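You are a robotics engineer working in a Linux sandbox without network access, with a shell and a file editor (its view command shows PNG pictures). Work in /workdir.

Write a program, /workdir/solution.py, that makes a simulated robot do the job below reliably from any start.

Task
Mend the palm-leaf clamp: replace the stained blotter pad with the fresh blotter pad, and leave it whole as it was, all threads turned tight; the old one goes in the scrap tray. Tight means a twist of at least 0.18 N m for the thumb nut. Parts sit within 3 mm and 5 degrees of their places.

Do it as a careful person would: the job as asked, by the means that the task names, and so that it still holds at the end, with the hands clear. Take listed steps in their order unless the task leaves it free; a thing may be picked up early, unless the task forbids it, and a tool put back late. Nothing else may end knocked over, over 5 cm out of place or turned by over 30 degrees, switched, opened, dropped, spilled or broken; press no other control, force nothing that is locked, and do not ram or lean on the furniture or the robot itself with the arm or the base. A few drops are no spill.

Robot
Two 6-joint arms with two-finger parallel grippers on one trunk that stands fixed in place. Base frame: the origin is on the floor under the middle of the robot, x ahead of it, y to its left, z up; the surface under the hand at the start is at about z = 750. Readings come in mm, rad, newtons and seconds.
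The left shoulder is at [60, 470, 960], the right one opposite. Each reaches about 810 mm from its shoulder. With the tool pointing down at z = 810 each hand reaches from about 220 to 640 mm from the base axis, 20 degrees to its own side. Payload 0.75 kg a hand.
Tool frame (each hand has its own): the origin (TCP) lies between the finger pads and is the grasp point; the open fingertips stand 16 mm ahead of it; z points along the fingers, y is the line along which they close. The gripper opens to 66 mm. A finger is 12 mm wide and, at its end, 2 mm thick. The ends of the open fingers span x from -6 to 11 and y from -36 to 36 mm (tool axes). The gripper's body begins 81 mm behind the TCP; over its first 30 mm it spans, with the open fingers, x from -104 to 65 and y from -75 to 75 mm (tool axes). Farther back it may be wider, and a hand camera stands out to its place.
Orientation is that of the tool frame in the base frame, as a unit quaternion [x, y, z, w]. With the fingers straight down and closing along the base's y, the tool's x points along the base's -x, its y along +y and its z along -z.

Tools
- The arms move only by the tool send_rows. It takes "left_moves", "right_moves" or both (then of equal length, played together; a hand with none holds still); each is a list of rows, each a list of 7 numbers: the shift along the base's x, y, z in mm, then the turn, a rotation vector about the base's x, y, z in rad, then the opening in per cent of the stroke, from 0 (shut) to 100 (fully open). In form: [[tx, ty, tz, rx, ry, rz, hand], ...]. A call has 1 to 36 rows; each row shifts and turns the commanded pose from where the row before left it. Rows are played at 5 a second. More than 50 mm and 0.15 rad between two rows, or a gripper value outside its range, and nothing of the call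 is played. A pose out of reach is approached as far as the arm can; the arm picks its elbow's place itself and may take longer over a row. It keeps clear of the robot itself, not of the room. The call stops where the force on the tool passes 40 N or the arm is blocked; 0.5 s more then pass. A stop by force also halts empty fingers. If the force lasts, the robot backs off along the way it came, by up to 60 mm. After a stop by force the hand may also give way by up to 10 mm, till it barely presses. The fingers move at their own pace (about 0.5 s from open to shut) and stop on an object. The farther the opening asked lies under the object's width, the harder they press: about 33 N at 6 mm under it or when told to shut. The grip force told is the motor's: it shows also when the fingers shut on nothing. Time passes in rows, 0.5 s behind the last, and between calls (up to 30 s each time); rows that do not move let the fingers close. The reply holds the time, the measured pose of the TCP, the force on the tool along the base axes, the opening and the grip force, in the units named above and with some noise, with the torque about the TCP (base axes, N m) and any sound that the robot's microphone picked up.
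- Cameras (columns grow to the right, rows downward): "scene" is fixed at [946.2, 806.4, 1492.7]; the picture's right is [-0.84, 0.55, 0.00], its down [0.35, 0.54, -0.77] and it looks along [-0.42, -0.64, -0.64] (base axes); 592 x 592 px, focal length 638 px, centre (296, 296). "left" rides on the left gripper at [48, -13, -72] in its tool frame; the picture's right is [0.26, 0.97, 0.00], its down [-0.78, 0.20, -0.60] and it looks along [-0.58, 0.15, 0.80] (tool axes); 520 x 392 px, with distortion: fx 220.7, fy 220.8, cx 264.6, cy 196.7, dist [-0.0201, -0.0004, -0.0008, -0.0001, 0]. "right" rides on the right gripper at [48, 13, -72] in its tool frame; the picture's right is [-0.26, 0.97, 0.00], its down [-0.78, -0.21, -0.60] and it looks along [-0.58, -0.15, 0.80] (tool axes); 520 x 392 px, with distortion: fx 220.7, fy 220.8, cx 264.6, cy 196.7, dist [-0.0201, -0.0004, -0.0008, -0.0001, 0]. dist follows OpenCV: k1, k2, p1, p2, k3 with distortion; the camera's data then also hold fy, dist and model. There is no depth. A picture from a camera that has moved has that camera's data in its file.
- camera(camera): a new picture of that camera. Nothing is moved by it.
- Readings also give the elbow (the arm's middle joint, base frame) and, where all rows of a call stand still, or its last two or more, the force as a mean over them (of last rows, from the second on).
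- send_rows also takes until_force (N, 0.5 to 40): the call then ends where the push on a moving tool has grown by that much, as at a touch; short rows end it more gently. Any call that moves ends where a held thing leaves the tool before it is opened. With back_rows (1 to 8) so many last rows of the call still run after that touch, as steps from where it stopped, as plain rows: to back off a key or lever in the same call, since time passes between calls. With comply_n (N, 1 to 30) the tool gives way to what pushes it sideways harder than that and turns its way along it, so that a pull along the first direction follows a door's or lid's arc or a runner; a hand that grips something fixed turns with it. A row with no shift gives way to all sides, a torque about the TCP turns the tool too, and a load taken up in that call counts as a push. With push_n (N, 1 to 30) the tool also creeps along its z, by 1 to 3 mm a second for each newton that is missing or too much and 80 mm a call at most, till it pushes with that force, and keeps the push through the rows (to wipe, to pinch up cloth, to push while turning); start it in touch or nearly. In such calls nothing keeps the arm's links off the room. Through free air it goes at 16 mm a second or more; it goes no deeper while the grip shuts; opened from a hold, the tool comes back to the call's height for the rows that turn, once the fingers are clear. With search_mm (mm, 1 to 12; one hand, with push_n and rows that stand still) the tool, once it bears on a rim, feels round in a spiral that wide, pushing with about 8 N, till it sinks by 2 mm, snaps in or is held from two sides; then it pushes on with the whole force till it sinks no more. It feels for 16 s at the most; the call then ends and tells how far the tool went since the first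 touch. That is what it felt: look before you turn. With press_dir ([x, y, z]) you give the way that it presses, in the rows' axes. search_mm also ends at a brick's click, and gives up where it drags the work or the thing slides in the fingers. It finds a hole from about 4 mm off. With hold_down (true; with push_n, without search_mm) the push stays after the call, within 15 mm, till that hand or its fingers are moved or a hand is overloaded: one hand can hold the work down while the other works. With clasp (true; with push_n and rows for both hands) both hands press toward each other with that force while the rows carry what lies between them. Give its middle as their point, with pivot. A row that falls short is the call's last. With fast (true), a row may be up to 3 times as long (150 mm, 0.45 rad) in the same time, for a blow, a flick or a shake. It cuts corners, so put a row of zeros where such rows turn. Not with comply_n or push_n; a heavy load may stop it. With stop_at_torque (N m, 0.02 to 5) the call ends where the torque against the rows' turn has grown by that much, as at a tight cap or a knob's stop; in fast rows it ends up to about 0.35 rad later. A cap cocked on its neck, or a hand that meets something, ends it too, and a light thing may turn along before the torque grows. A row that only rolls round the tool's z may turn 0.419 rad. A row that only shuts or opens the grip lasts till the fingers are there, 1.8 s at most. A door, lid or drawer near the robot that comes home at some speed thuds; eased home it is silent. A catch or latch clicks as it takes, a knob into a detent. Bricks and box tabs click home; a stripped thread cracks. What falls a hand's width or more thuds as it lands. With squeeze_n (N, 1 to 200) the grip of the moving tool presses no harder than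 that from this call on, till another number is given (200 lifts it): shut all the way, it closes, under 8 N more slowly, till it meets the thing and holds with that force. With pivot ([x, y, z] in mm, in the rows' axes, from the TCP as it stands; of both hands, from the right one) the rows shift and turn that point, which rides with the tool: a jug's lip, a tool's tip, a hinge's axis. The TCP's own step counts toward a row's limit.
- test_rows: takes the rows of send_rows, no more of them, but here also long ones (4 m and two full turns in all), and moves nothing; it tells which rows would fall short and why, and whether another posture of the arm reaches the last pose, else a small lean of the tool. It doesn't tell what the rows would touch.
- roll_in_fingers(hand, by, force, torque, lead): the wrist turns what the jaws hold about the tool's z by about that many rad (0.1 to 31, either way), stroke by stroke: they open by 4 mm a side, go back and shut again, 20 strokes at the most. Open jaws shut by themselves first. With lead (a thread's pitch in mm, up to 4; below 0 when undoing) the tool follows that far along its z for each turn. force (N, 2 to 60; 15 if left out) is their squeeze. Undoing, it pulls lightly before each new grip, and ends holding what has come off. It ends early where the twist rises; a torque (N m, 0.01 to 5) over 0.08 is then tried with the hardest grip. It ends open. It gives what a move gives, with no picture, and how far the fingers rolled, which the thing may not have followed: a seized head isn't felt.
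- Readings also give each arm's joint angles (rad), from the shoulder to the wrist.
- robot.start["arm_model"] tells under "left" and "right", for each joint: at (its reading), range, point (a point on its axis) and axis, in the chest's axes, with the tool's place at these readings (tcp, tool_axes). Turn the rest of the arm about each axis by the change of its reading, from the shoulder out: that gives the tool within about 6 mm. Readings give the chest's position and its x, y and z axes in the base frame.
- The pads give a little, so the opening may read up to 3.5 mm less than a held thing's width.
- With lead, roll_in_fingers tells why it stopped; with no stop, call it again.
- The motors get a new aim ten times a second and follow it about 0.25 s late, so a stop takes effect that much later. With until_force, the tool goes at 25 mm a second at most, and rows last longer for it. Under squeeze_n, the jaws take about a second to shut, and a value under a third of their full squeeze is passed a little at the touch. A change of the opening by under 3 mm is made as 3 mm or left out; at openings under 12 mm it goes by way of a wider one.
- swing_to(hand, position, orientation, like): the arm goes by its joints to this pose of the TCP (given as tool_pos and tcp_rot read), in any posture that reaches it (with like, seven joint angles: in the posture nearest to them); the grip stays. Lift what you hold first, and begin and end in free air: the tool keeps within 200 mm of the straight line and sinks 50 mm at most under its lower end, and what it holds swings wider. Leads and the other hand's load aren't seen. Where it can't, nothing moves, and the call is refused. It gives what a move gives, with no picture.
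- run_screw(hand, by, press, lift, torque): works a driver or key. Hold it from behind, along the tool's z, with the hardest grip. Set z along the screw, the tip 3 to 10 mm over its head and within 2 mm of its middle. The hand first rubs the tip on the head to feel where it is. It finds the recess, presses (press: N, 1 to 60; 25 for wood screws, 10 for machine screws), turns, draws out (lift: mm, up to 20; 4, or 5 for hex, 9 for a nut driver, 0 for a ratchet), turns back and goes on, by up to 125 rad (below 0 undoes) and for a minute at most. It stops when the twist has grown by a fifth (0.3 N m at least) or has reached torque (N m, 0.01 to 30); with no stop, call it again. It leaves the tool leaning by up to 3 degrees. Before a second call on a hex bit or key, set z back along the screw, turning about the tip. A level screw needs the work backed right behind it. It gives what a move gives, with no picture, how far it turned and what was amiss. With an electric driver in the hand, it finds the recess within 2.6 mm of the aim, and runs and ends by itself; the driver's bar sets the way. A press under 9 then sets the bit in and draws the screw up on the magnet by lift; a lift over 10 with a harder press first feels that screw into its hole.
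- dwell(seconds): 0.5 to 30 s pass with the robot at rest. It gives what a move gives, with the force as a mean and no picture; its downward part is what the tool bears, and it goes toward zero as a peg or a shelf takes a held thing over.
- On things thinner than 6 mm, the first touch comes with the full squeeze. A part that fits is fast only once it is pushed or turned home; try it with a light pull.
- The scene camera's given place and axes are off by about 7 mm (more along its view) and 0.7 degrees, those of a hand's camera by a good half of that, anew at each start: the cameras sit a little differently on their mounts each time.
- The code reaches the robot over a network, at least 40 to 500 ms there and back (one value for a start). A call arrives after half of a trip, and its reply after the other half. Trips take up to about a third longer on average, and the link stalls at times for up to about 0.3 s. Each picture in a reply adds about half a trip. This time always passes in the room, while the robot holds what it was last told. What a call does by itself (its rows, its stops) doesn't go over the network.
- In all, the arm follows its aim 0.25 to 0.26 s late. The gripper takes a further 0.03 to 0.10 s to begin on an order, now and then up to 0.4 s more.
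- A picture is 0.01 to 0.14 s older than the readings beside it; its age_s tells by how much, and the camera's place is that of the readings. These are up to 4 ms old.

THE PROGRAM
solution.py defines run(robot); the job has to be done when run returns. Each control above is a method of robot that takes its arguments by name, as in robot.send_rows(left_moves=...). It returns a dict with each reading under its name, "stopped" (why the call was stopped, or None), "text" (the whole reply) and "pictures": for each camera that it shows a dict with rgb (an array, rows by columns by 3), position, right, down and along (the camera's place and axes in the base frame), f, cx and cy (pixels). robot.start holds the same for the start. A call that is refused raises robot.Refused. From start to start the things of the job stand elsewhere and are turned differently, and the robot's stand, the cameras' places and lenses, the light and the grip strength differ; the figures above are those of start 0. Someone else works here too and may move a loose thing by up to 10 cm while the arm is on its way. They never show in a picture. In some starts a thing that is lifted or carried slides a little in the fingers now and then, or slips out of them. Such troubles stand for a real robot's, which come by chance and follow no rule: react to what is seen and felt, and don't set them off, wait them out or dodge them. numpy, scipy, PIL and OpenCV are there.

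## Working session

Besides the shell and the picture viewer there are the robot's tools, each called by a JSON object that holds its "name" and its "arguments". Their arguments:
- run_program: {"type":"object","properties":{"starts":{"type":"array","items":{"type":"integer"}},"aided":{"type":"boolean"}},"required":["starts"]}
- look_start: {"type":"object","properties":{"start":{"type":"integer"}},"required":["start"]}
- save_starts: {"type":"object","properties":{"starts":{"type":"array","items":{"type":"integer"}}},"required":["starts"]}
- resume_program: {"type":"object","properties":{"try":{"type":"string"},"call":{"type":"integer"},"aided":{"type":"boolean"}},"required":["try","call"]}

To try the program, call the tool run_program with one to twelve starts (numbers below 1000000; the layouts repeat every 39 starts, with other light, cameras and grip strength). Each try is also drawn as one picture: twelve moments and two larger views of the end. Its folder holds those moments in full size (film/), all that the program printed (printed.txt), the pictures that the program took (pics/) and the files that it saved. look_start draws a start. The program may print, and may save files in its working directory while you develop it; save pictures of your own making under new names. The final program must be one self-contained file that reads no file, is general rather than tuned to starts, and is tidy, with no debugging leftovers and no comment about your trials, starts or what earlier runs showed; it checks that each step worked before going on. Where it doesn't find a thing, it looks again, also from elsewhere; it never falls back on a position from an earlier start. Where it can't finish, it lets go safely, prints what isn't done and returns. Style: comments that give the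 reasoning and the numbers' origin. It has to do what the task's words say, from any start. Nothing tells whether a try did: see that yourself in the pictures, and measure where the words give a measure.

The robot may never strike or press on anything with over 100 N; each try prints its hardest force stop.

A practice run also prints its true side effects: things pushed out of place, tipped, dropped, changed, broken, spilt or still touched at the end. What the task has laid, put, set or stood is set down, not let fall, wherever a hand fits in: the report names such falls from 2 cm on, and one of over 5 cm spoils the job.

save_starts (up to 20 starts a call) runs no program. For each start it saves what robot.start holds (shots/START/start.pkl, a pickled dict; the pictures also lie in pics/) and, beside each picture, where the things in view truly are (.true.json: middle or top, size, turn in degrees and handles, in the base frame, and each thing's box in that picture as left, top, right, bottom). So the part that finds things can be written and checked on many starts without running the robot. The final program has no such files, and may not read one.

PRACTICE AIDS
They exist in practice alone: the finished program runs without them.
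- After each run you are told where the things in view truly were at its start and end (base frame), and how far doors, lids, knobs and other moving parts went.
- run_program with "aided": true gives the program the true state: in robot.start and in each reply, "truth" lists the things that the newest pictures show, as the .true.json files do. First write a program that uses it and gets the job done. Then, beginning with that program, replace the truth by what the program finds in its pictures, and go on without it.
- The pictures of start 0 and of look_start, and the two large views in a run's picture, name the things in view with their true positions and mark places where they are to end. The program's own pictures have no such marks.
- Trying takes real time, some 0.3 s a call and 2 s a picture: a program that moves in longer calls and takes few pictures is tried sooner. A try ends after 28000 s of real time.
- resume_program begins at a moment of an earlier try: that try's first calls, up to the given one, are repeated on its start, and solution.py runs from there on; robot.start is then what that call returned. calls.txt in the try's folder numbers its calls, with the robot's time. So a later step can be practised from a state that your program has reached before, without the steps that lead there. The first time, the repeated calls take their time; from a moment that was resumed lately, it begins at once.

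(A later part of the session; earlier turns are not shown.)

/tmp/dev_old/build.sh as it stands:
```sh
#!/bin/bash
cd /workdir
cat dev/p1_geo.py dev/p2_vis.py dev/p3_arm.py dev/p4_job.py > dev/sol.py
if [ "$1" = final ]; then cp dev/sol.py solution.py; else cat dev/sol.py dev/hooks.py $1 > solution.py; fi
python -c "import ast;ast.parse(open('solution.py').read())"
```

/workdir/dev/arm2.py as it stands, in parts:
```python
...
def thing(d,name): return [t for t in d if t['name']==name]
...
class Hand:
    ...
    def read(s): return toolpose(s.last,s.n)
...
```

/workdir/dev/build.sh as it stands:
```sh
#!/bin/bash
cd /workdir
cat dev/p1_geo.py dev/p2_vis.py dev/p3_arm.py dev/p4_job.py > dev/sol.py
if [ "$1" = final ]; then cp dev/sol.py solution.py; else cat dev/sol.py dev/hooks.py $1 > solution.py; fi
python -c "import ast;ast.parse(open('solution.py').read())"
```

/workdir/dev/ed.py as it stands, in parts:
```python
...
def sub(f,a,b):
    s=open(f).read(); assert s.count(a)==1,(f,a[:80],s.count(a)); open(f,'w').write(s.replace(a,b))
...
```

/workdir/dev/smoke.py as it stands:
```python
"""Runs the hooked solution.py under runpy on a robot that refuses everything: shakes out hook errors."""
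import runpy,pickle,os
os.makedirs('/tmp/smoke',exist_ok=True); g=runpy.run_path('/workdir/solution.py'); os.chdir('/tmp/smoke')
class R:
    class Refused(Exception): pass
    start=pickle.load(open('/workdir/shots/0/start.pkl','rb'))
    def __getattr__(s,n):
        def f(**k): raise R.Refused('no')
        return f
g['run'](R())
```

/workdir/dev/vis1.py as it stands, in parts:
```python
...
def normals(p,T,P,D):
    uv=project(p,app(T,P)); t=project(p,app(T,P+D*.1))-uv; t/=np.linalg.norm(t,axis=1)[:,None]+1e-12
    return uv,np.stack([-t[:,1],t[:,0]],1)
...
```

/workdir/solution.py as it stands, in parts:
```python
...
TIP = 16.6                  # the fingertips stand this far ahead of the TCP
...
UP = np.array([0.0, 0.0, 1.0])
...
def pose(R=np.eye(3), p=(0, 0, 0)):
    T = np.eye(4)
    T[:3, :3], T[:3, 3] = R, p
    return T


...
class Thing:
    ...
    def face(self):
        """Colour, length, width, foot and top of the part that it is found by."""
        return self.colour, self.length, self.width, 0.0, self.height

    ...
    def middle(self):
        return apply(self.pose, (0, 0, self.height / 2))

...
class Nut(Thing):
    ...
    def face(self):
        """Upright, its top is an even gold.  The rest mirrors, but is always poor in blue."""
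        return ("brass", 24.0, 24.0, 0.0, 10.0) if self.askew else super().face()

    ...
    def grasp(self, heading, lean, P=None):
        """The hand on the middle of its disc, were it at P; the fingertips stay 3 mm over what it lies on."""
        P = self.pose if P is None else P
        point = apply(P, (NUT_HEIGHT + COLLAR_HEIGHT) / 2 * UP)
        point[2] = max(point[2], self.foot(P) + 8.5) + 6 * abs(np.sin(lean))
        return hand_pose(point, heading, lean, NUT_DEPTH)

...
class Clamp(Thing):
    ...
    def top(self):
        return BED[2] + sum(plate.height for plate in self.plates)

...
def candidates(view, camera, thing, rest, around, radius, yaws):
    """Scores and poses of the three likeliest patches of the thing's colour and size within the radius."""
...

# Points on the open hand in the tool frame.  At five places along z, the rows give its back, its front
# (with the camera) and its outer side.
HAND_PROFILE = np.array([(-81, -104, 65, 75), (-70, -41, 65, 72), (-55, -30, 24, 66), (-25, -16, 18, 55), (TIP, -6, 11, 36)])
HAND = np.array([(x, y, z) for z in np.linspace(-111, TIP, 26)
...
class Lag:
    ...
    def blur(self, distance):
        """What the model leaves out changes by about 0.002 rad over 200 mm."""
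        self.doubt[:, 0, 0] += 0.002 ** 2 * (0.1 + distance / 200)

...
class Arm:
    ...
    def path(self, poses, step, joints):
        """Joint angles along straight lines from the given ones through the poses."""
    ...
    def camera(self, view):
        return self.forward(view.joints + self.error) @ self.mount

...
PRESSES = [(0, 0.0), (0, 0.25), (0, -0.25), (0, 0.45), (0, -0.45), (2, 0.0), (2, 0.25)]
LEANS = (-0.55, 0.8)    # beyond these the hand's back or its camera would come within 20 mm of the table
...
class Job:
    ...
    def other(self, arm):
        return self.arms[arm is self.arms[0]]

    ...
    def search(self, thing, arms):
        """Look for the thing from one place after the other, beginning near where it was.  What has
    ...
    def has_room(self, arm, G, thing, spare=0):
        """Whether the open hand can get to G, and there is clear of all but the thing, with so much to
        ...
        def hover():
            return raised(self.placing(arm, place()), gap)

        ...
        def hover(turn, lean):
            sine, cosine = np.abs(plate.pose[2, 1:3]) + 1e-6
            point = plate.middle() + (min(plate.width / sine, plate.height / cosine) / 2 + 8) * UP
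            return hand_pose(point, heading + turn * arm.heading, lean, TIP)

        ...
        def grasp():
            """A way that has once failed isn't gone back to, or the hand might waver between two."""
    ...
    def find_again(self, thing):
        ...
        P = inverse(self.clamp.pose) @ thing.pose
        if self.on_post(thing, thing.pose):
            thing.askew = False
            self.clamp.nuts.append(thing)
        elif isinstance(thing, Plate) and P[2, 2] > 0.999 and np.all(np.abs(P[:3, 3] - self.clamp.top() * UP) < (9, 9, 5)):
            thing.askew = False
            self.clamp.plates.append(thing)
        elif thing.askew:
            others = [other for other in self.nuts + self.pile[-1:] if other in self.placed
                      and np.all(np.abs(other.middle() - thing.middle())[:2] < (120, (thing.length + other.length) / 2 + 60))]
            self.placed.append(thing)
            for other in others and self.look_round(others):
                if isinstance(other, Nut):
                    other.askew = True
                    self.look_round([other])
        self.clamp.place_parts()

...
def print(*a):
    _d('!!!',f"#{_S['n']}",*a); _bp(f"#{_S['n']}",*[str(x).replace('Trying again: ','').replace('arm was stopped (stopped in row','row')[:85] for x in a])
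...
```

{"name": "run_program", "arguments": {"starts": [88,108,128,117,118,119,121,129,131,139,146,149], "aided": true}}

```text
start 88: the program ran to its end; ended at 1450 s after 858 calls; force stops 0; side effects: none; picture: runs/039_start88/film.png
truly, at the start (base frame, mm): blotter pad middle [410.0, 115.0, 770.0], turned -90.0 degrees; dark leaf bundle middle [410.0, 115.0, 781.0], turned -90.0 degrees; fresh blotter pad middle [508.0, -231.0, 755.0], turned -78.0 degrees; pale leaf bundle middle [410.0, 115.0, 804.0], turned -90.0 degrees; blotter pad middle [410.0, 115.0, 816.0], turned -90.0 degrees; clamp board middle [410.0, 115.0, 829.0], turned -90.0 degrees; thumb nut middle [410.0, 180.0, 845.0], turned -90.0 degrees; thumb nut middle [410.0, 50.0, 845.0], turned -90.0 degrees; stained blotter pad middle [410.0, 115.0, 793.0], turned -90.0 degrees; scrap top [380.0, -225.0, 754.0], turned -90.0 degrees; clamp bed middle [410.0, 115.0, 797.0], turned -90.0 degrees; scrap tray middle [380.0, -225.0, 761.0], turned -90.0 degrees
truly, at the end (base frame, mm): blotter pad middle [409.0, 116.0, 770.0], turned -90.0 degrees; dark leaf bundle middle [409.0, 116.0, 781.0], turned -90.0 degrees; fresh blotter pad middle [409.0, 115.0, 793.0], turned -90.0 degrees; pale leaf bundle middle [410.0, 117.0, 804.0], turned -90.0 degrees; blotter pad middle [410.0, 116.0, 816.0], turned -90.0 degrees; clamp board middle [411.0, 117.0, 829.0], turned -90.0 degrees; thumb nut middle [410.0, 181.0, 845.0], turned 126.0 degrees; thumb nut middle [410.0, 51.0, 845.0], turned 14.0 degrees; stained blotter pad middle [380.0, -227.0, 759.0], turned -90.0 degrees; scrap top [380.0, -225.0, 754.0], turned -90.0 degrees; leaflet middle [408.0, 509.0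, 883.0], turned -99.0 degrees; scrap tray middle [380.0, -225.0, 761.0], turned -90.0 degrees; clamp bed middle [410.0, 116.0, 797.0], turned -90.0 degrees
#301 the right row 8 (right hand): the held thing left the tool; the commanded pose is now
#343 the left row 7 (left hand): the held thing left the tool; the commanded pose is now t
#392 the left row 6 (left hand): the held thing left the tool; the commanded pose is now t
#443 the hand can't get at the fresh pad.
#460 the right hand can't get round the fresh pad.
END 1450.2

start 108: the program ran to its end; ended at 1268 s after 719 calls; force stops 0; side effects: none; picture: runs/039_start108/film.png
truly, at the start (base frame, mm): blotter pad middle [410.0, 165.0, 770.0], turned -90.0 degrees; dark leaf bundle middle [410.0, 165.0, 781.0], turned -90.0 degrees; fresh blotter pad middle [514.0, -30.0, 755.0], turned -82.0 degrees; pale leaf bundle middle [410.0, 165.0, 804.0], turned -90.0 degrees; blotter pad middle [410.0, 165.0, 816.0], turned -90.0 degrees; clamp board middle [410.0, 165.0, 829.0], turned -90.0 degrees; thumb nut middle [410.0, 230.0, 845.0], turned -90.0 degrees; thumb nut middle [410.0, 100.0, 845.0], turned -90.0 degrees; stained blotter pad middle [410.0, 165.0, 793.0], turned -90.0 degrees; scrap top [380.0, -175.0, 754.0], turned -90.0 degrees; scrap tray middle [380.0, -175.0, 761.0], turned -90.0 degrees; clamp bed middle [410.0, 165.0, 797.0], turned -90.0 degrees; fanned book middle [680.0, 88.0, 853.0], turned -71.0 degrees; leaflet middle [426.0, 553.0, 883.0], turned -83.0 degrees; fanned book middle [710.0, -252.0, 865.0], turned -53.0 degrees
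truly, at the end (base frame, mm): blotter pad middle [407.0, 167.0, 770.0], turned -91.0 degrees; dark leaf bundle middle [407.0, 167.0, 781.0], turned -91.0 degrees; fresh blotter pad middle [408.0, 166.0, 793.0], turned -91.0 degrees; pale leaf bundle middle [408.0, 167.0, 804.0], turned -91.0 degrees; blotter pad middle [407.0, 168.0, 816.0], turned -91.0 degrees; clamp board middle [408.0, 168.0, 829.0], turned -91.0 degrees; thumb nut middle [409.0, 232.0, 845.0], turned 123.0 degrees; thumb nut middle [407.0, 102.0, 845.0], turned 115.0 degrees; stained blotter pad middle [381.0, -172.0, 759.0], turned -90.0 degrees; scrap top [380.0, -175.0, 754.0], turned -90.0 degrees; scrap tray middle [380.0, -175.0, 761.0], turned -90.0 degrees; leaflet middle [426.0, 553.0, 883.0], turned -83.0 degrees; clamp bed middle [408.0, 167.0, 797.0], turned -91.0 degrees
#377 the left row 5 (left hand): the held thing left the tool; the commanded pose is now t
END 1267.5

start 128: the program ran to its end; ended at 1777 s after 848 calls; force stops 0; side effects: none; picture: runs/039_start128/film.png
truly, at the start (base frame, mm): blotter pad middle [510.0, 165.0, 770.0], turned -90.0 degrees; dark leaf bundle middle [510.0, 165.0, 781.0], turned -90.0 degrees; fresh blotter pad middle [614.0, -194.0, 755.0], turned -84.0 degrees; pale leaf bundle middle [510.0, 165.0, 804.0], turned -90.0 degrees; blotter pad middle [510.0, 165.0, 816.0], turned -90.0 degrees; clamp board middle [510.0, 165.0, 829.0], turned -90.0 degrees; thumb nut middle [510.0, 230.0, 845.0], turned -90.0 degrees; thumb nut middle [510.0, 100.0, 845.0], turned -90.0 degrees; stained blotter pad middle [510.0, 165.0, 793.0], turned -90.0 degrees; scrap top [480.0, -175.0, 754.0], turned -90.0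 degrees; scrap tray middle [480.0, -175.0, 761.0], turned -90.0 degrees; clamp bed middle [510.0, 165.0, 797.0], turned -90.0 degrees; leaflet middle [523.0, 546.0, 883.0], turned -92.0 degrees
truly, at the end (base frame, mm): blotter pad middle [509.0, 166.0, 770.0], turned -90.0 degrees; dark leaf bundle middle [509.0, 166.0, 781.0], turned -90.0 degrees; fresh blotter pad middle [508.0, 167.0, 793.0], turned -90.0 degrees; pale leaf bundle middle [509.0, 166.0, 804.0], turned -91.0 degrees; blotter pad middle [508.0, 166.0, 816.0], turned -90.0 degrees; clamp board middle [508.0, 166.0, 829.0], turned -90.0 degrees; thumb nut middle [508.0, 231.0, 845.0], turned 139.0 degrees; thumb nut middle [508.0, 101.0, 845.0], turned 125.0 degrees; stained blotter pad middle [482.0, -178.0, 759.0], turned -90.0 degrees; scrap top [480.0, -175.0, 754.0], turned -90.0 degrees; scrap tray middle [480.0, -175.0, 761.0], turned -90.0 degrees; leaflet middle [523.0, 546.0, 883.0], turned -92.0 degrees; clamp bed middle [508.0, 166.0, 797.0], turned -90.0 degrees
END 1776.9

start 117: the program ran to its end; ended at 1649 s after 902 calls; force stops 0; side effects: none; picture: runs/039_start117/film.png
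truly, at the start (base frame, mm): blotter pad middle [410.0, 65.0, 770.0], turned -90.0 degrees; dark leaf bundle middle [410.0, 65.0, 781.0], turned -90.0 degrees; fresh blotter pad middle [494.0, -174.0, 755.0], turned -91.0 degrees; pale leaf bundle middle [410.0, 65.0, 804.0], turned -90.0 degrees; blotter pad middle [410.0, 65.0, 816.0], turned -90.0 degrees; clamp board middle [410.0, 65.0, 829.0], turned -90.0 degrees; thumb nut middle [410.0, 130.0, 845.0], turned -90.0 degrees; thumb nut middle [410.0, 0.0, 845.0], turned -90.0 degrees; stained blotter pad middle [410.0, 65.0, 793.0], turned -90.0 degrees; scrap top [380.0, -275.0, 754.0], turned -90.0 degrees; clamp bed middle [410.0, 65.0, 797.0], turned -90.0 degrees; scrap tray middle [380.0, -275.0, 761.0], turned -90.0 degrees; fanned book middle [680.0, -12.0, 853.0], turned -71.0 degrees
truly, at the end (base frame, mm): blotter pad middle [411.0, 66.0, 770.0], turned -90.0 degrees; dark leaf bundle middle [411.0, 66.0, 781.0], turned -90.0 degrees; fresh blotter pad middle [410.0, 65.0, 793.0], turned -90.0 degrees; pale leaf bundle middle [409.0, 67.0, 804.0], turned -90.0 degrees; blotter pad middle [410.0, 65.0, 816.0], turned -90.0 degrees; clamp board middle [409.0, 66.0, 829.0], turned -90.0 degrees; thumb nut middle [409.0, 131.0, 845.0], turned 140.0 degrees; thumb nut middle [409.0, 1.0, 845.0], turned 158.0 degrees; stained blotter pad middle [380.0, -275.0, 759.0], turned -89.0 degrees; scrap top [380.0, -275.0, 754.0], turned -90.0 degrees; leaflet middle [428.0, 453.0, 883.0], turned -91.0 degrees; scrap tray middle [380.0, -275.0, 761.0], turned -90.0 degrees; clamp bed middle [409.0, 66.0, 797.0], turned -90.0 degrees
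#286 the left row 8 (left hand): the held thing left the tool; the commanded pose is now t
#353 the left row 6 (left hand): the held thing left the tool; the commanded pose is now t
#380 the left row 13 (left hand): the held thing left the tool; the commanded pose is now 
END 1649.0

start 118: the program ran to its end; ended at 1531 s after 911 calls; force stops 0; side effects: none; picture: runs/039_start118/film.png
truly, at the start (base frame, mm): blotter pad middle [460.0, 115.0, 770.0], turned -90.0 degrees; dark leaf bundle middle [460.0, 115.0, 781.0], turned -90.0 degrees; fresh blotter pad middle [580.0, -292.0, 755.0], turned 85.0 degrees; pale leaf bundle middle [460.0, 115.0, 804.0], turned -90.0 degrees; blotter pad middle [460.0, 115.0, 816.0], turned -90.0 degrees; clamp board middle [460.0, 115.0, 829.0], turned -90.0 degrees; thumb nut middle [460.0, 180.0, 845.0], turned -90.0 degrees; thumb nut middle [460.0, 50.0, 845.0], turned -90.0 degrees; stained blotter pad middle [460.0, 115.0, 793.0], turned -90.0 degrees; scrap top [430.0, -225.0, 754.0], turned -90.0 degrees; clamp bed middle [460.0, 115.0, 797.0], turned -90.0 degrees; scrap tray middle [430.0, -225.0, 761.0], turned -90.0 degrees; leaflet middle [468.0, 501.0, 883.0], turned -96.0 degrees; fanned book middle [730.0, 38.0, 853.0], turned -71.0 degrees
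truly, at the end (base frame, mm): blotter pad middle [457.0, 117.0, 770.0], turned -92.0 degrees; dark leaf bundle middle [457.0, 117.0, 781.0], turned -92.0 degrees; fresh blotter pad middle [457.0, 117.0, 793.0], turned 88.0 degrees; pale leaf bundle middle [458.0, 118.0, 804.0], turned -91.0 degrees; blotter pad middle [457.0, 118.0, 816.0], turned -92.0 degrees; clamp board middle [456.0, 118.0, 829.0], turned -92.0 degrees; thumb nut middle [458.0, 183.0, 845.0], turned 120.0 degrees; thumb nut middle [455.0, 53.0, 845.0], turned -76.0 degrees; stained blotter pad middle [430.0, -229.0, 759.0], turned -90.0 degrees; scrap top [430.0, -225.0, 754.0], turned -90.0 degrees; leaflet middle [468.0, 501.0, 883.0], turned -96.0 degrees; scrap tray middle [430.0, -225.0, 761.0], turned -90.0 degrees; clamp bed middle [456.0, 118.0, 797.0], turned -92.0 degrees
#644 the left row 7 (left hand): the held thing left the tool; the commanded pose is now t
#683 the left row 8 (left hand): the held thing left the tool; the commanded pose is now t
#699 the left row 7 (left hand): the held thing left the tool; the commanded pose is now t
END 1530.9

start 119: the program ran to its end; ended at 1553 s after 786 calls; force stops 0; side effects: none; picture: runs/039_start119/film.png
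truly, at the start (base frame, mm): blotter pad middle [510.0, 115.0, 770.0], turned -90.0 degrees; dark leaf bundle middle [510.0, 115.0, 781.0], turned -90.0 degrees; fresh blotter pad middle [583.0, -257.0, 755.0], turned -87.0 degrees; pale leaf bundle middle [510.0, 115.0, 804.0], turned -90.0 degrees; blotter pad middle [510.0, 115.0, 816.0], turned -90.0 degrees; clamp board middle [510.0, 115.0, 829.0], turned -90.0 degrees; thumb nut middle [510.0, 180.0, 845.0], turned -90.0 degrees; thumb nut middle [510.0, 50.0, 845.0], turned -90.0 degrees; stained blotter pad middle [510.0, 115.0, 793.0], turned -90.0 degrees; scrap top [480.0, -225.0, 754.0], turned -90.0 degrees; clamp bed middle [510.0, 115.0, 797.0], turned -90.0 degrees; scrap tray middle [480.0, -225.0, 761.0], turned -90.0 degrees
truly, at the end (base frame, mm): blotter pad middle [507.0, 116.0, 770.0], turned -90.0 degrees; dark leaf bundle middle [507.0, 116.0, 781.0], turned -90.0 degrees; fresh blotter pad middle [508.0, 116.0, 793.0], turned -90.0 degrees; pale leaf bundle middle [508.0, 116.0, 804.0], turned -90.0 degrees; blotter pad middle [509.0, 114.0, 816.0], turned -90.0 degrees; clamp board middle [508.0, 116.0, 829.0], turned -90.0 degrees; thumb nut middle [508.0, 181.0, 845.0], turned 136.0 degrees; thumb nut middle [508.0, 51.0, 845.0], turned 109.0 degrees; stained blotter pad middle [483.0, -225.0, 759.0], turned -90.0 degrees; scrap top [480.0, -225.0, 754.0], turned -90.0 degrees; scrap tray middle [480.0, -225.0, 761.0], turned -90.0 degrees; leaflet middle [521.0, 508.0, 883.0], turned -95.0 degrees; clamp bed middle [508.0, 116.0, 797.0], turned -90.0 degrees
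#452 the left row 5 (left hand): the held thing left the tool; the commanded pose is now t
END 1553.0

start 121: the program ran to its end; ended at 1022 s after 658 calls; force stops 0; side effects: none; picture: runs/039_start121/film.png
truly, at the start (base frame, mm): blotter pad middle [410.0, 115.0, 770.0], turned -90.0 degrees; dark leaf bundle middle [410.0, 115.0, 781.0], turned -90.0 degrees; fresh blotter pad middle [512.0, -165.0, 755.0], turned -85.0 degrees; pale leaf bundle middle [410.0, 115.0, 804.0], turned -90.0 degrees; blotter pad middle [410.0, 115.0, 816.0], turned -90.0 degrees; clamp board middle [410.0, 115.0, 829.0], turned -90.0 degrees; thumb nut middle [410.0, 180.0, 845.0], turned -90.0 degrees; thumb nut middle [410.0, 50.0, 845.0], turned -90.0 degrees; stained blotter pad middle [410.0, 115.0, 793.0], turned -90.0 degrees; scrap top [380.0, -225.0, 754.0], turned -90.0 degrees; scrap tray middle [380.0, -225.0, 761.0], turned -90.0 degrees; clamp bed middle [410.0, 115.0, 797.0], turned -90.0 degrees; fanned book middle [680.0, 38.0, 853.0], turned -71.0 degrees; fanned book middle [710.0, -302.0, 865.0], turned -53.0 degrees
truly, at the end (base frame, mm): blotter pad middle [409.0, 116.0, 770.0], turned -90.0 degrees; dark leaf bundle middle [409.0, 116.0, 781.0], turned -90.0 degrees; fresh blotter pad middle [409.0, 115.0, 793.0], turned -90.0 degrees; pale leaf bundle middle [408.0, 116.0, 804.0], turned -90.0 degrees; blotter pad middle [409.0, 115.0, 816.0], turned -90.0 degrees; clamp board middle [409.0, 115.0, 829.0], turned -90.0 degrees; thumb nut middle [409.0, 181.0, 845.0], turned 124.0 degrees; thumb nut middle [409.0, 51.0, 845.0], turned 118.0 degrees; stained blotter pad middle [382.0, -225.0, 759.0], turned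 -90.0 degrees; scrap top [380.0, -225.0, 754.0], turned -90.0 degrees; scrap tray middle [380.0, -225.0, 761.0], turned -90.0 degrees; leaflet middle [411.0, 511.0, 883.0], turned -86.0 degrees; clamp bed middle [409.0, 116.0, 797.0], turned -90.0 degrees
END 1021.7

start 129: the program ran to its end; ended at 1177 s after 666 calls; force stops 0; side effects: none; picture: runs/039_start129/film.png
truly, at the start (base frame, mm): blotter pad middle [410.0, 15.0, 770.0], turned -90.0 degrees; dark leaf bundle middle [410.0, 15.0, 781.0], turned -90.0 degrees; fresh blotter pad middle [525.0, -304.0, 755.0], turned -93.0 degrees; pale leaf bundle middle [410.0, 15.0, 804.0], turned -90.0 degrees; blotter pad middle [410.0, 15.0, 816.0], turned -90.0 degrees; clamp board middle [410.0, 15.0, 829.0], turned -90.0 degrees; thumb nut middle [410.0, 80.0, 845.0], turned -90.0 degrees; thumb nut middle [410.0, -50.0, 845.0], turned -90.0 degrees; stained blotter pad middle [410.0, 15.0, 793.0], turned -90.0 degrees; scrap top [380.0, -325.0, 754.0], turned -90.0 degrees; scrap tray middle [380.0, -325.0, 761.0], turned -90.0 degrees; clamp bed middle [410.0, 15.0, 797.0], turned -90.0 degrees; fanned book middle [680.0, -62.0, 853.0], turned -71.0 degrees; fanned book middle [710.0, -402.0, 865.0], turned -53.0 degrees; leaflet middle [428.0, 412.0, 883.0], turned -94.0 degrees
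truly, at the end (base frame, mm): blotter pad middle [411.0, 16.0, 770.0], turned -90.0 degrees; dark leaf bundle middle [411.0, 16.0, 781.0], turned -90.0 degrees; fresh blotter pad middle [411.0, 15.0, 793.0], turned -90.0 degrees; pale leaf bundle middle [409.0, 16.0, 804.0], turned -90.0 degrees; blotter pad middle [409.0, 15.0, 816.0], turned -90.0 degrees; clamp board middle [409.0, 17.0, 829.0], turned -90.0 degrees; thumb nut middle [410.0, 81.0, 845.0], turned 127.0 degrees; thumb nut middle [410.0, -49.0, 845.0], turned 159.0 degrees; stained blotter pad middle [378.0, -326.0, 759.0], turned -90.0 degrees; scrap top [380.0, -325.0, 754.0], turned -90.0 degrees; leaflet middle [428.0, 412.0, 883.0], turned -94.0 degrees; scrap tray middle [380.0, -325.0, 761.0], turned -90.0 degrees; clamp bed middle [410.0, 16.0, 797.0], turned -90.0 degrees
#535 the right row 5 (right hand): the held thing left the tool; the commanded pose is now
END 1176.5

start 131: the program ran to its end; ended at 1399 s after 843 calls; force stops 0; side effects: none; picture: runs/039_start131/film.png
truly, at the start (base frame, mm): blotter pad middle [460.0, 65.0, 770.0], turned -90.0 degrees; dark leaf bundle middle [460.0, 65.0, 781.0], turned -90.0 degrees; fresh blotter pad middle [547.0, -206.0, 755.0], turned -93.0 degrees; pale leaf bundle middle [460.0, 65.0, 804.0], turned -90.0 degrees; blotter pad middle [460.0, 65.0, 816.0], turned -90.0 degrees; clamp board middle [460.0, 65.0, 829.0], turned -90.0 degrees; thumb nut middle [460.0, 130.0, 845.0], turned -90.0 degrees; thumb nut middle [460.0, 0.0, 845.0], turned -90.0 degrees; stained blotter pad middle [460.0, 65.0, 793.0], turned -90.0 degrees; scrap top [430.0, -275.0, 754.0], turned -90.0 degrees; scrap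 tray middle [430.0, -275.0, 761.0], turned -90.0 degrees; clamp bed middle [460.0, 65.0, 797.0], turned -90.0 degrees; leaflet middle [488.0, 445.0, 883.0], turned -88.0 degrees; fanned book middle [730.0, -12.0, 853.0], turned -71.0 degrees; fanned book middle [760.0, -352.0, 865.0], turned -53.0 degrees
truly, at the end (base frame, mm): blotter pad middle [459.0, 65.0, 770.0], turned -90.0 degrees; dark leaf bundle middle [459.0, 65.0, 781.0], turned -90.0 degrees; fresh blotter pad middle [458.0, 65.0, 793.0], turned -90.0 degrees; pale leaf bundle middle [458.0, 65.0, 804.0], turned -90.0 degrees; blotter pad middle [459.0, 64.0, 816.0], turned -90.0 degrees; clamp board middle [458.0, 65.0, 829.0], turned -90.0 degrees; thumb nut middle [458.0, 130.0, 845.0], turned 128.0 degrees; thumb nut middle [458.0, 0.0, 845.0], turned 149.0 degrees; stained blotter pad middle [432.0, -271.0, 759.0], turned -90.0 degrees; scrap top [430.0, -275.0, 754.0], turned -90.0 degrees; leaflet middle [488.0, 445.0, 883.0], turned -88.0 degrees; scrap tray middle [430.0, -275.0, 761.0], turned -90.0 degrees; clamp bed middle [458.0, 65.0, 797.0], turned -90.0 degrees
END 1399.3

start 139: the program ran to its end; ended at 1054 s after 698 calls; force stops 0; side effects: none; picture: runs/039_start139/film.png
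truly, at the start (base frame, mm): blotter pad middle [410.0, -35.0, 770.0], turned -90.0 degrees; dark leaf bundle middle [410.0, -35.0, 781.0], turned -90.0 degrees; fresh blotter pad middle [544.0, -368.0, 755.0], turned -90.0 degrees; pale leaf bundle middle [410.0, -35.0, 804.0], turned -90.0 degrees; blotter pad middle [410.0, -35.0, 816.0], turned -90.0 degrees; clamp board middle [410.0, -35.0, 829.0], turned -90.0 degrees; thumb nut middle [410.0, 30.0, 845.0], turned -90.0 degrees; thumb nut middle [410.0, -100.0, 845.0], turned -90.0 degrees; stained blotter pad middle [410.0, -35.0, 793.0], turned -90.0 degrees; scrap top [380.0, -375.0, 754.0], turned -90.0 degrees; clamp bed middle [410.0, -35.0, 797.0], turned -90.0 degrees; scrap tray middle [380.0, -375.0, 761.0], turned -90.0 degrees; leaflet middle [425.0, 357.0, 883.0], turned -85.0 degrees; fanned book middle [680.0, -112.0, 853.0], turned -71.0 degrees; toppled book middle [718.0, 76.0, 765.0], turned -174.0 degrees
truly, at the end (base frame, mm): blotter pad middle [409.0, -35.0, 770.0], turned -90.0 degrees; dark leaf bundle middle [409.0, -35.0, 781.0], turned -90.0 degrees; fresh blotter pad middle [410.0, -36.0, 793.0], turned -90.0 degrees; pale leaf bundle middle [411.0, -36.0, 804.0], turned -90.0 degrees; blotter pad middle [410.0, -36.0, 816.0], turned -90.0 degrees; clamp board middle [410.0, -36.0, 829.0], turned -90.0 degrees; thumb nut middle [410.0, 29.0, 845.0], turned 136.0 degrees; thumb nut middle [410.0, -101.0, 845.0], turned -42.0 degrees; stained blotter pad middle [380.0, -374.0, 759.0], turned -90.0 degrees; scrap top [380.0, -375.0, 754.0], turned -90.0 degrees; leaflet middle [425.0, 357.0, 883.0], turned -85.0 degrees; scrap tray middle [380.0, -375.0, 761.0], turned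 -90.0 degrees; clamp bed middle [410.0, -36.0, 797.0], turned -90.0 degrees
END 1053.9

start 146: the program ran to its end; ended at 1104 s after 709 calls; force stops 0; side effects: none; picture: runs/039_start146/film.png
truly, at the start (base frame, mm): blotter pad middle [460.0, 165.0, 770.0], turned -90.0 degrees; dark leaf bundle middle [460.0, 165.0, 781.0], turned -90.0 degrees; fresh blotter pad middle [560.0, -289.0, 755.0], turned 99.0 degrees; pale leaf bundle middle [460.0, 165.0, 804.0], turned -90.0 degrees; blotter pad middle [460.0, 165.0, 816.0], turned -90.0 degrees; clamp board middle [460.0, 165.0, 829.0], turned -90.0 degrees; thumb nut middle [460.0, 230.0, 845.0], turned -90.0 degrees; thumb nut middle [460.0, 100.0, 845.0], turned -90.0 degrees; stained blotter pad middle [460.0, 165.0, 793.0], turned -90.0 degrees; scrap top [430.0, -175.0, 754.0], turned -90.0 degrees; scrap tray middle [430.0, -175.0, 761.0], turned -90.0 degrees; clamp bed middle [460.0, 165.0, 797.0], turned -90.0 degrees; fanned book middle [730.0, 88.0, 853.0], turned -71.0 degrees
truly, at the end (base frame, mm): blotter pad middle [459.0, 166.0, 770.0], turned -90.0 degrees; dark leaf bundle middle [459.0, 166.0, 781.0], turned -90.0 degrees; fresh blotter pad middle [459.0, 167.0, 793.0], turned 90.0 degrees; pale leaf bundle middle [458.0, 167.0, 804.0], turned -90.0 degrees; blotter pad middle [459.0, 167.0, 816.0], turned -91.0 degrees; clamp board middle [458.0, 168.0, 829.0], turned -90.0 degrees; thumb nut middle [459.0, 232.0, 845.0], turned 120.0 degrees; thumb nut middle [459.0, 102.0, 845.0], turned 103.0 degrees; stained blotter pad middle [428.0, -180.0, 759.0], turned -90.0 degrees; scrap top [430.0, -175.0, 754.0], turned -90.0 degrees; scrap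 tray middle [430.0, -175.0, 761.0], turned -90.0 degrees; leaflet middle [462.0, 562.0, 883.0], turned -83.0 degrees; clamp bed middle [459.0, 167.0, 797.0], turned -90.0 degrees
#245 the left row 7 (left hand): the held thing left the tool; the commanded pose is now t
#276 the left row 9 (left hand): the held thing left the tool; the commanded pose is now t
END 1104.0

start 149: the program ran to its end; ended at 1092 s after 631 calls; force stops 0; side effects: none; picture: runs/039_start149/film.png
truly, at the start (base frame, mm): blotter pad middle [410.0, 165.0, 770.0], turned -90.0 degrees; dark leaf bundle middle [410.0, 165.0, 781.0], turned -90.0 degrees; fresh blotter pad middle [528.0, -183.0, 755.0], turned -88.0 degrees; pale leaf bundle middle [410.0, 165.0, 804.0], turned -90.0 degrees; blotter pad middle [410.0, 165.0, 816.0], turned -90.0 degrees; clamp board middle [410.0, 165.0, 829.0], turned -90.0 degrees; thumb nut middle [410.0, 230.0, 845.0], turned -90.0 degrees; thumb nut middle [410.0, 100.0, 845.0], turned -90.0 degrees; stained blotter pad middle [410.0, 165.0, 793.0], turned -90.0 degrees; scrap top [380.0, -175.0, 754.0], turned -90.0 degrees; scrap tray middle [380.0, -175.0, 761.0], turned -90.0 degrees; leaflet middle [418.0, 553.0, 883.0], turned -81.0 degrees; clamp bed middle [410.0, 165.0, 797.0], turned -90.0 degrees; fanned book middle [680.0, 88.0, 853.0], turned -71.0 degrees; toppled book middle [718.0, 276.0, 765.0], turned -174.0 degrees; fanned book middle [682.0, 586.0, 846.0], turned -69.0 degrees
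truly, at the end (base frame, mm): blotter pad middle [408.0, 167.0, 770.0], turned -90.0 degrees; dark leaf bundle middle [408.0, 167.0, 781.0], turned -90.0 degrees; fresh blotter pad middle [409.0, 167.0, 793.0], turned -90.0 degrees; pale leaf bundle middle [408.0, 167.0, 804.0], turned -90.0 degrees; blotter pad middle [408.0, 167.0, 816.0], turned -90.0 degrees; clamp board middle [408.0, 166.0, 829.0], turned -90.0 degrees; thumb nut middle [409.0, 232.0, 845.0], turned 128.0 degrees; thumb nut middle [409.0, 102.0, 845.0], turned 120.0 degrees; stained blotter pad middle [380.0, -174.0, 759.0], turned -90.0 degrees; scrap top [380.0, -175.0, 754.0], turned -90.0 degrees; scrap tray middle [380.0, -175.0, 761.0], turned -90.0 degrees; leaflet middle [418.0, 553.0, 883.0], turned -81.0 degrees; clamp bed middle [409.0, 167.0, 797.0], turned -90.0 degrees
END 1091.4
```

```bash
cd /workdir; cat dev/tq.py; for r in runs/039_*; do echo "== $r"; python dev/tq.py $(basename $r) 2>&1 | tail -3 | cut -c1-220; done
```

```text
"""tq.py RUNPREFIX: last torque readings of each tightening, and the nut's true turn from its start on the thread (aided)."""
import sys,glob,re
for f in sorted(glob.glob(f'/workdir/runs/{sys.argv[1]}*/dbg.txt')):
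    t=open(f).read()
    for part in t.split('STEP ')[1:]:
        if not part.startswith('screw'): continue
        head,_,tail=part.rpartition(' tighten ')
        y0=re.findall(r'hold \w+ nut.*true \[.*\] (\S+) \d+',head); y1=re.findall(r'see . \w+ nut.*true \[.*\] (\S+) \d+ err',tail)
        m=[float(a) for a,g in re.findall(r'sweep.*Mz (\S+) gap (\S+)',tail) if float(g)<30]
        s=sorted(m[:12])[len(m[:12])//2] if m else 0
        print(f.split('/')[-2],part[10:15],len(m),'base',s,'last',m[-6:],'beyond 5 turns',(float(y0[-1])-float(y1[-1]))%360 if y0 and y1 else '')
== runs/039_start108
039_start108 left  25 base 0.05 last [0.16, 0.19, 0.23, 0.27, 0.36, 0.35] beyond 5 turns 125.0
039_start108 right 27 base 0.03 last [0.09, 0.15, 0.18, 0.24, 0.33, 0.37] beyond 5 turns 133.0
== runs/039_start117
039_start117 left  24 base 0.04 last [0.03, 0.02, 0.1, 0.22, 0.29, 0.34] beyond 5 turns 108.0
039_start117 right 24 base 0.05 last [0.05, 0.03, 0.19, 0.27, 0.33, 0.33] beyond 5 turns 126.0
== runs/039_start118
039_start118 left  23 base 0.06 last [0.07, 0.09, 0.23, 0.26, 0.39, 0.43] beyond 5 turns 124.0
039_start118 right 27 base 0.04 last [0.18, 0.25, 0.29, 0.29, 0.37, 0.37] beyond 5 turns 142.0
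== runs/039_start119
039_start119 left  27 base 0.03 last [0.12, 0.21, 0.26, 0.24, 0.32, 0.32] beyond 5 turns 112.0
039_start119 right 25 base 0.08 last [0.1, 0.02, 0.19, 0.25, 0.35, 0.42] beyond 5 turns 141.0
== runs/039_start121
039_start121 left  27 base 0.03 last [0.2, 0.24, 0.22, 0.24, 0.32, 0.32] beyond 5 turns 123.0
039_start121 right 23 base 0.04 last [0.04, 0.01, 0.22, 0.25, 0.36, 0.35] beyond 5 turns 130.0
== runs/039_start128
039_start128 left  26 base 0.03 last [-0.02, 0.11, 0.21, 0.25, 0.29, 0.36] beyond 5 turns 108.0
039_start128 right 25 base 0.05 last [0.04, 0.03, 0.17, 0.26, 0.35, 0.35] beyond 5 turns 128.0
== runs/039_start129
039_start129 left  27 base 0.03 last [0.13, 0.2, 0.2, 0.25, 0.32, 0.35] beyond 5 turns 121.0
039_start129 right 24 base 0.03 last [0.04, 0.22, 0.24, 0.25, 0.33, 0.33] beyond 5 turns 134.0
== runs/039_start131
039_start131 left  25 base 0.04 last [0.06, 0.13, 0.18, 0.23, 0.32, 0.35] beyond 5 turns 119.0
039_start131 right 25 base 0.08 last [0.04, 0.21, 0.28, 0.29, 0.34, 0.38] beyond 5 turns 139.0
== runs/039_start139
039_start139 left  24 base 0.03 last [0.06, 0.11, 0.21, 0.23, 0.29, 0.34] beyond 5 turns 112.0
039_start139 right 27 base 0.04 last [-0.01, 0.08, 0.29, 0.27, 0.35, 0.39] beyond 5 turns 314.0
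== runs/039_start146
039_start146 left  26 base 0.06 last [0.14, 0.16, 0.27, 0.29, 0.34, 0.34] beyond 5 turns 128.0
039_start146 right 26 base 0.06 last [0.22, 0.27, 0.27, 0.3, 0.4, 0.42] beyond 5 turns 145.0
== runs/039_start149
039_start149 left  24 base 0.05 last [0.01, 0.13, 0.21, 0.23, 0.31, 0.4] beyond 5 turns 121.0
039_start149 right 25 base 0.04 last [0.08, 0.22, 0.26, 0.25, 0.3, 0.37] beyond 5 turns 130.0
== runs/039_start88
039_start88 left  27 base 0.02 last [0.04, 0.11, 0.14, 0.26, 0.32, 0.35] beyond 5 turns 121.0
039_start88 right 25 base 0.05 last [0.21, 0.29, 0.3, 0.29, 0.42, 0.42] beyond 5 turns 142.0
```

```bash
cd /workdir && ls runs/039_start88 | head -20; for r in runs/039_*; do echo "== $r"; grep -h "SOUND" $r/dbg.txt | cut -c1-170 | awk '{$2="";print}' | sort | uniq -c | sort -rn | head -4; done; cat dev/fell.py
```

```text
calls.txt
ck_0.pkl
ck_118.pkl
ck_204.pkl
ck_222.pkl
ck_238.pkl
ck_256.pkl
ck_294.pkl
ck_301.pkl
ck_343.pkl
ck_37.pkl
ck_392.pkl
ck_443.pkl
ck_460.pkl
ck_528.pkl
ck_560.pkl
ck_587.pkl
ck_614.pkl
ck_736.pkl
ck_855.pkl
== runs/039_start108
== runs/039_start117
== runs/039_start118
== runs/039_start119
== runs/039_start121
== runs/039_start128
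== runs/039_start129
== runs/039_start131
== runs/039_start139
== runs/039_start146
== runs/039_start149
== runs/039_start88
import sys,glob,re,numpy as np
N={'left nut':'thumb nut','right nut':'thumb nut','board':'clamp board','top pad':'blotter pad','pale bundle':'pale leaf bundle','stained pad':'stained blotter pad'}
for f in sorted(glob.glob(f'/workdir/runs/{sys.argv[1]}*/dbg.txt')):
    L=open(f).read().split('\n'); bed=None
    for i,l in enumerate(L):
        m=re.match(r'   FELL ([a-z ]+) (\[.*)',l)
        if not m: continue
        T=eval(m[2]); bed=next((np.array(t[1]) for t in T if t[0]=='clamp bed'),bed)
        later=[eval(x[9:]) for x in L[i:i+14] if x.startswith('   TRUTH')]
        if later: T=later[0]
        if bed is None: bed=next(np.array(t[1]) for t in T if t[0]=='clamp bed')
        c=[(tuple(int(v) for v in np.array(t[1])-(bed[0],bed[1],750)),t[2],t[3]) for t in T if t[0]==N[m[1]] and not(t[0]=='blotter pad' and t[1][2]==770 and abs(t[1][0]-bed[0])<4) and not (t[1][2]==845 and abs(t[1][0]-bed[0])<3 and t[3]==0)]
        see=next((x for x in L[i:] if ' see ' in x),'')
        print(f.split('/')[-2][9:],re.search(r'#\d+',see)[0] if see else '',m[1],c,'|',re.sub(r'.*askew|true.*|err.*','',see)[-90:])
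```

```bash
cd /workdir && dev/build.sh final && python - <<'E'
import ast,re,collections
src=open('solution.py').read(); t=ast.parse(src)
words=collections.Counter(re.findall(r'[A-Za-z_]\w*',re.sub(r'#.*|"""[\s\S]*?"""','',src)))
defs=[n.name for n in ast.walk(t) if isinstance(n,(ast.FunctionDef,ast.ClassDef))]
defs+=[x.id for n in t.body if isinstance(n,ast.Assign) for tg in n.targets for x in ast.walk(tg) if isinstance(x,ast.Name)]
attrs={x.attr for x in ast.walk(t) if isinstance(x,ast.Attribute) and isinstance(x.ctx,ast.Store)}
loads={x.attr for x in ast.walk(t) if isinstance(x,ast.Attribute) and isinstance(x.ctx,ast.Load)}
print('used once:',[d for d in set(defs) if words[d]<2]); print('attrs never read:',attrs-loads)
for f in ast.walk(t):
    if isinstance(f,ast.FunctionDef):
        st={x.id for x in ast.walk(f) if isinstance(x,ast.Name) and isinstance(x.ctx,ast.Store)}|{a.arg for a in f.args.args}
        ld={x.id for x in ast.walk(f) if isinstance(x,ast.Name) and isinstance(x.ctx,ast.Load)}
        u=st-ld-{'_','self'}
        if u: print('unused in',f.name,u)
L=src.split('\n'); print(len(L),'lines; >125:',[(i+1,len(l)) for i,l in enumerate(L) if len(l)>125])
print([ (i+1,l.strip()[:90]) for i,l in enumerate(L) if re.search(r'truth|debug|pickle|open\(|\brun \d|trial|start \d|earlier run|TODO|imwrite',l)])
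E
grep -n "print(" solution.py
```

```text
used once: []
attrs never read: set()
unused in shape {'eye'}
unused in shape {'eye'}
1971 lines; >125: [(313, 126), (1038, 128), (1040, 130), (1374, 127), (1515, 126), (1903, 126)]
[]
1940:                print(f"On the way out: {trouble}.")
1956:                print(f"Trying again: {mishap}.")
1965:            print(f"Giving up: {failure}.  Not done: " + "; ".join(step[0] for step in self.steps) + ".")
```

```bash
cd /workdir && awk 'length>122{print NR": "$0}' solution.py; cat dev/ed.py
```

```text
313:         tilts += [tilt * np.array([np.cos(a), np.sin(a), 0]) for tilt in (0.87, np.pi / 2) for a in np.arange(10) * np.pi / 5]
647:             normals.append(across * (np.sign(((inside - pixels) * across).sum(1)) / np.linalg.norm(across, axis=1))[:, None])
685: HAND_PROFILE = np.array([(-81, -104, 65, 75), (-70, -41, 65, 72), (-55, -30, 24, 66), (-25, -16, 18, 55), (TIP, -6, 11, 36)])
1038:         levels = {5 * round((other.pose[2, 3] + other.face()[4]) / 5) for other in others if not isinstance(other, (Nut, Tray))}
1040:         patches = [patch for level in levels for patch in candidates(view, self.camera(view), thing, level, around, radius, yaws)]
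1320:             cost += price * cv2.blur(grid, tuple(2 * (np.array(size) // 5).astype(int) + 1), borderType=cv2.BORDER_REPLICATE)
1374:                 if spot is not None and all(self.has_room(arm, nut.grasp(arm.heading, lean, spot), nut, 10) for lean in LEANS):
1515:         press = next((way for spare in (20, 10, 0) for way in PRESSES if self.has_room(arm, hover(*way), plate, spare)), None)
1898:         elif isinstance(thing, Plate) and P[2, 2] > 0.999 and np.all(np.abs(P[:3, 3] - self.clamp.top() * UP) < (9, 9, 5)):
1903:                       and np.all(np.abs(other.middle() - thing.middle())[:2] < (120, (thing.length + other.length) / 2 + 60))]
g,v,r,j='dev/p1_geo.py','dev/p2_vis.py','dev/p3_arm.py','dev/p4_job.py'
def sub(f,a,b):
    s=open(f).read(); assert s.count(a)==1,(f,a[:80],s.count(a)); open(f,'w').write(s.replace(a,b))
def cut(f,a,z,b):
    """replace from the start of a up to (not including) z"""
    s=open(f).read(); assert s.count(a)==1,(f,a[:80],s.count(a)); i=s.index(a); k=s.index(z,i+1); open(f,'w').write(s[:i]+b+s[k:])
```

```bash
cd /workdir && cp solution.py /tmp/before.py && python - <<'E'
import sys; sys.path.insert(0,'dev')
from ed import *
sub(v,"tilts += [tilt * np.array([np.cos(a), np.sin(a), 0]) for tilt in (0.87, np.pi / 2) for a in np.arange(10) * np.pi / 5]",
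      "tilts += [tilt * np.array([np.cos(a), np.sin(a), 0])\n                  for tilt in (0.87, np.pi / 2) for a in np.arange(10) * np.pi / 5]")
sub(v,"            normals.append(across * (np.sign(((inside - pixels) * across).sum(1)) / np.linalg.norm(across, axis=1))[:, None])",
      "            inward = np.sign(((inside - pixels) * across).sum(1))\n            normals.append(across * (inward / np.linalg.norm(across, axis=1))[:, None])")
sub(r,"""# Points on the open hand in the tool frame.  At five places along z, the rows give its back, its front
# (with the camera) and its outer side.
HAND_PROFILE = np.array([(-81, -104, 65, 75), (-70, -41, 65, 72), (-55, -30, 24, 66), (-25, -16, 18, 55), (TIP, -6, 11, 36)])""",
"""# Points on the open hand in the tool frame, from its given measures.  Each row of the profile holds a z, and
# there the x of the hand's back, the x of its front (with the camera) and the y of its outer side.
HAND_PROFILE = np.array([(-81, -104, 65, 75), (-70, -41, 65, 72), (-55, -30, 24, 66), (-25, -16, 18, 55),
                         (TIP, -6, 11, 36)])""")
sub(r,"        levels = {5 * round((other.pose[2, 3] + other.face()[4]) / 5) for other in others if not isinstance(other, (Nut, Tray))}",
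      "        levels = {5 * round((other.pose[2, 3] + other.face()[4]) / 5)\n                  for other in others if not isinstance(other, (Nut, Tray))}")
sub(r,"        patches = [patch for level in levels for patch in candidates(view, self.camera(view), thing, level, around, radius, yaws)]",
      "        patches = [patch for level in levels\n                   for patch in candidates(view, self.camera(view), thing, level, around, radius, yaws)]")
sub(j,"            cost += price * cv2.blur(grid, tuple(2 * (np.array(size) // 5).astype(int) + 1), borderType=cv2.BORDER_REPLICATE)",
      "            cells = tuple(2 * (np.array(size) // 5).astype(int) + 1)\n            cost += price * cv2.blur(grid, cells, borderType=cv2.BORDER_REPLICATE)")
sub(j,"                if spot is not None and all(self.has_room(arm, nut.grasp(arm.heading, lean, spot), nut, 10) for lean in LEANS):",
      "                if spot is not None and all(self.has_room(arm, nut.grasp(arm.heading, lean, spot), nut, 10)\n                                            for lean in LEANS):")
sub(j,"        press = next((way for spare in (20, 10, 0) for way in PRESSES if self.has_room(arm, hover(*way), plate, spare)), None)",
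      "        press = next((way for spare in (20, 10, 0) for way in PRESSES\n                      if self.has_room(arm, hover(*way), plate, spare)), None)")
sub(j,"        elif isinstance(thing, Plate) and P[2, 2] > 0.999 and np.all(np.abs(P[:3, 3] - self.clamp.top() * UP) < (9, 9, 5)):",
      "        elif (isinstance(thing, Plate) and P[2, 2] > 0.999\n              and np.all(np.abs(P[:3, 3] - self.clamp.top() * UP) < (9, 9, 5))):")
sub(j,"""            others = [other for other in self.nuts + self.pile[-1:] if other in self.placed
                      and np.all(np.abs(other.middle() - thing.middle())[:2] < (120, (thing.length + other.length) / 2 + 60))]""",
"""            others = [other for other in self.nuts + self.pile[-1:] if other in self.placed
                      and np.all(np.abs(other.middle() - thing.middle())[:2]
                                 < (120, (thing.length + other.length) / 2 + 60))]""")
E
dev/build.sh && for n in 0 11 22; do timeout 100 python dev/mock.py $n 2>&1 | tail -1 | cut -c1-160; done; timeout 200 python dev/smoke.py 2>&1 | tail -2; dev/build.sh final && python - <<'E'
import ast,difflib
a=ast.unparse(ast.parse(open('/tmp/before.py').read())).split('\n'); b=ast.unparse(ast.parse(open('solution.py').read())).split('\n')
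print('\n'.join(l[:170] for l in difflib.unified_diff(a,b,n=0,lineterm='')))
E
mkdir -p bak13 && cp dev/p[1-4]*.py solution.py bak13/ && tail -5 solution.py && grep -c "DEV HOOKS" solution.py
```

```text
654 1256 820 {'left nut': np.float64(-0.28266345673111454), 'right nut': np.float64(-0.3012392346002066)} {'clamp': array([410.,  65., 750.]), 'fresh pad': arra
651 1247 796 {'left nut': np.float64(-0.28271707747681724), 'right nut': np.float64(-0.30049854661443554)} {'clamp': array([510., 165., 750.]), 'fresh pad': arr
517 944 686 {'left nut': np.float64(-0.282740854314398), 'right nut': np.float64(-0.2824665684191977)} {'clamp': array([410., -35., 750.]), 'fresh pad': array([
#0 On the way out: no.
END None
--- 
+++ 
@@ -576 +576,2 @@
-            normals.append(across * (np.sign(((inside - pixels) * across).sum(1)) / np.linalg.norm(across, axis=1))[:, None])
+            inward = np.sign(((inside - pixels) * across).sum(1))
+            normals.append(across * (inward / np.linalg.norm(across, axis=1))[:, None])
@@ -1196 +1197,2 @@
-            cost += price * cv2.blur(grid, tuple(2 * (np.array(size) // 5).astype(int) + 1), borderType=cv2.BORDER_REPLICATE)
+            cells = tuple(2 * (np.array(size) // 5).astype(int) + 1)
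+            cost += price * cv2.blur(grid, cells, borderType=cv2.BORDER_REPLICATE)
            self.give_up()


def run(robot):
    Job(robot).work()
0
```

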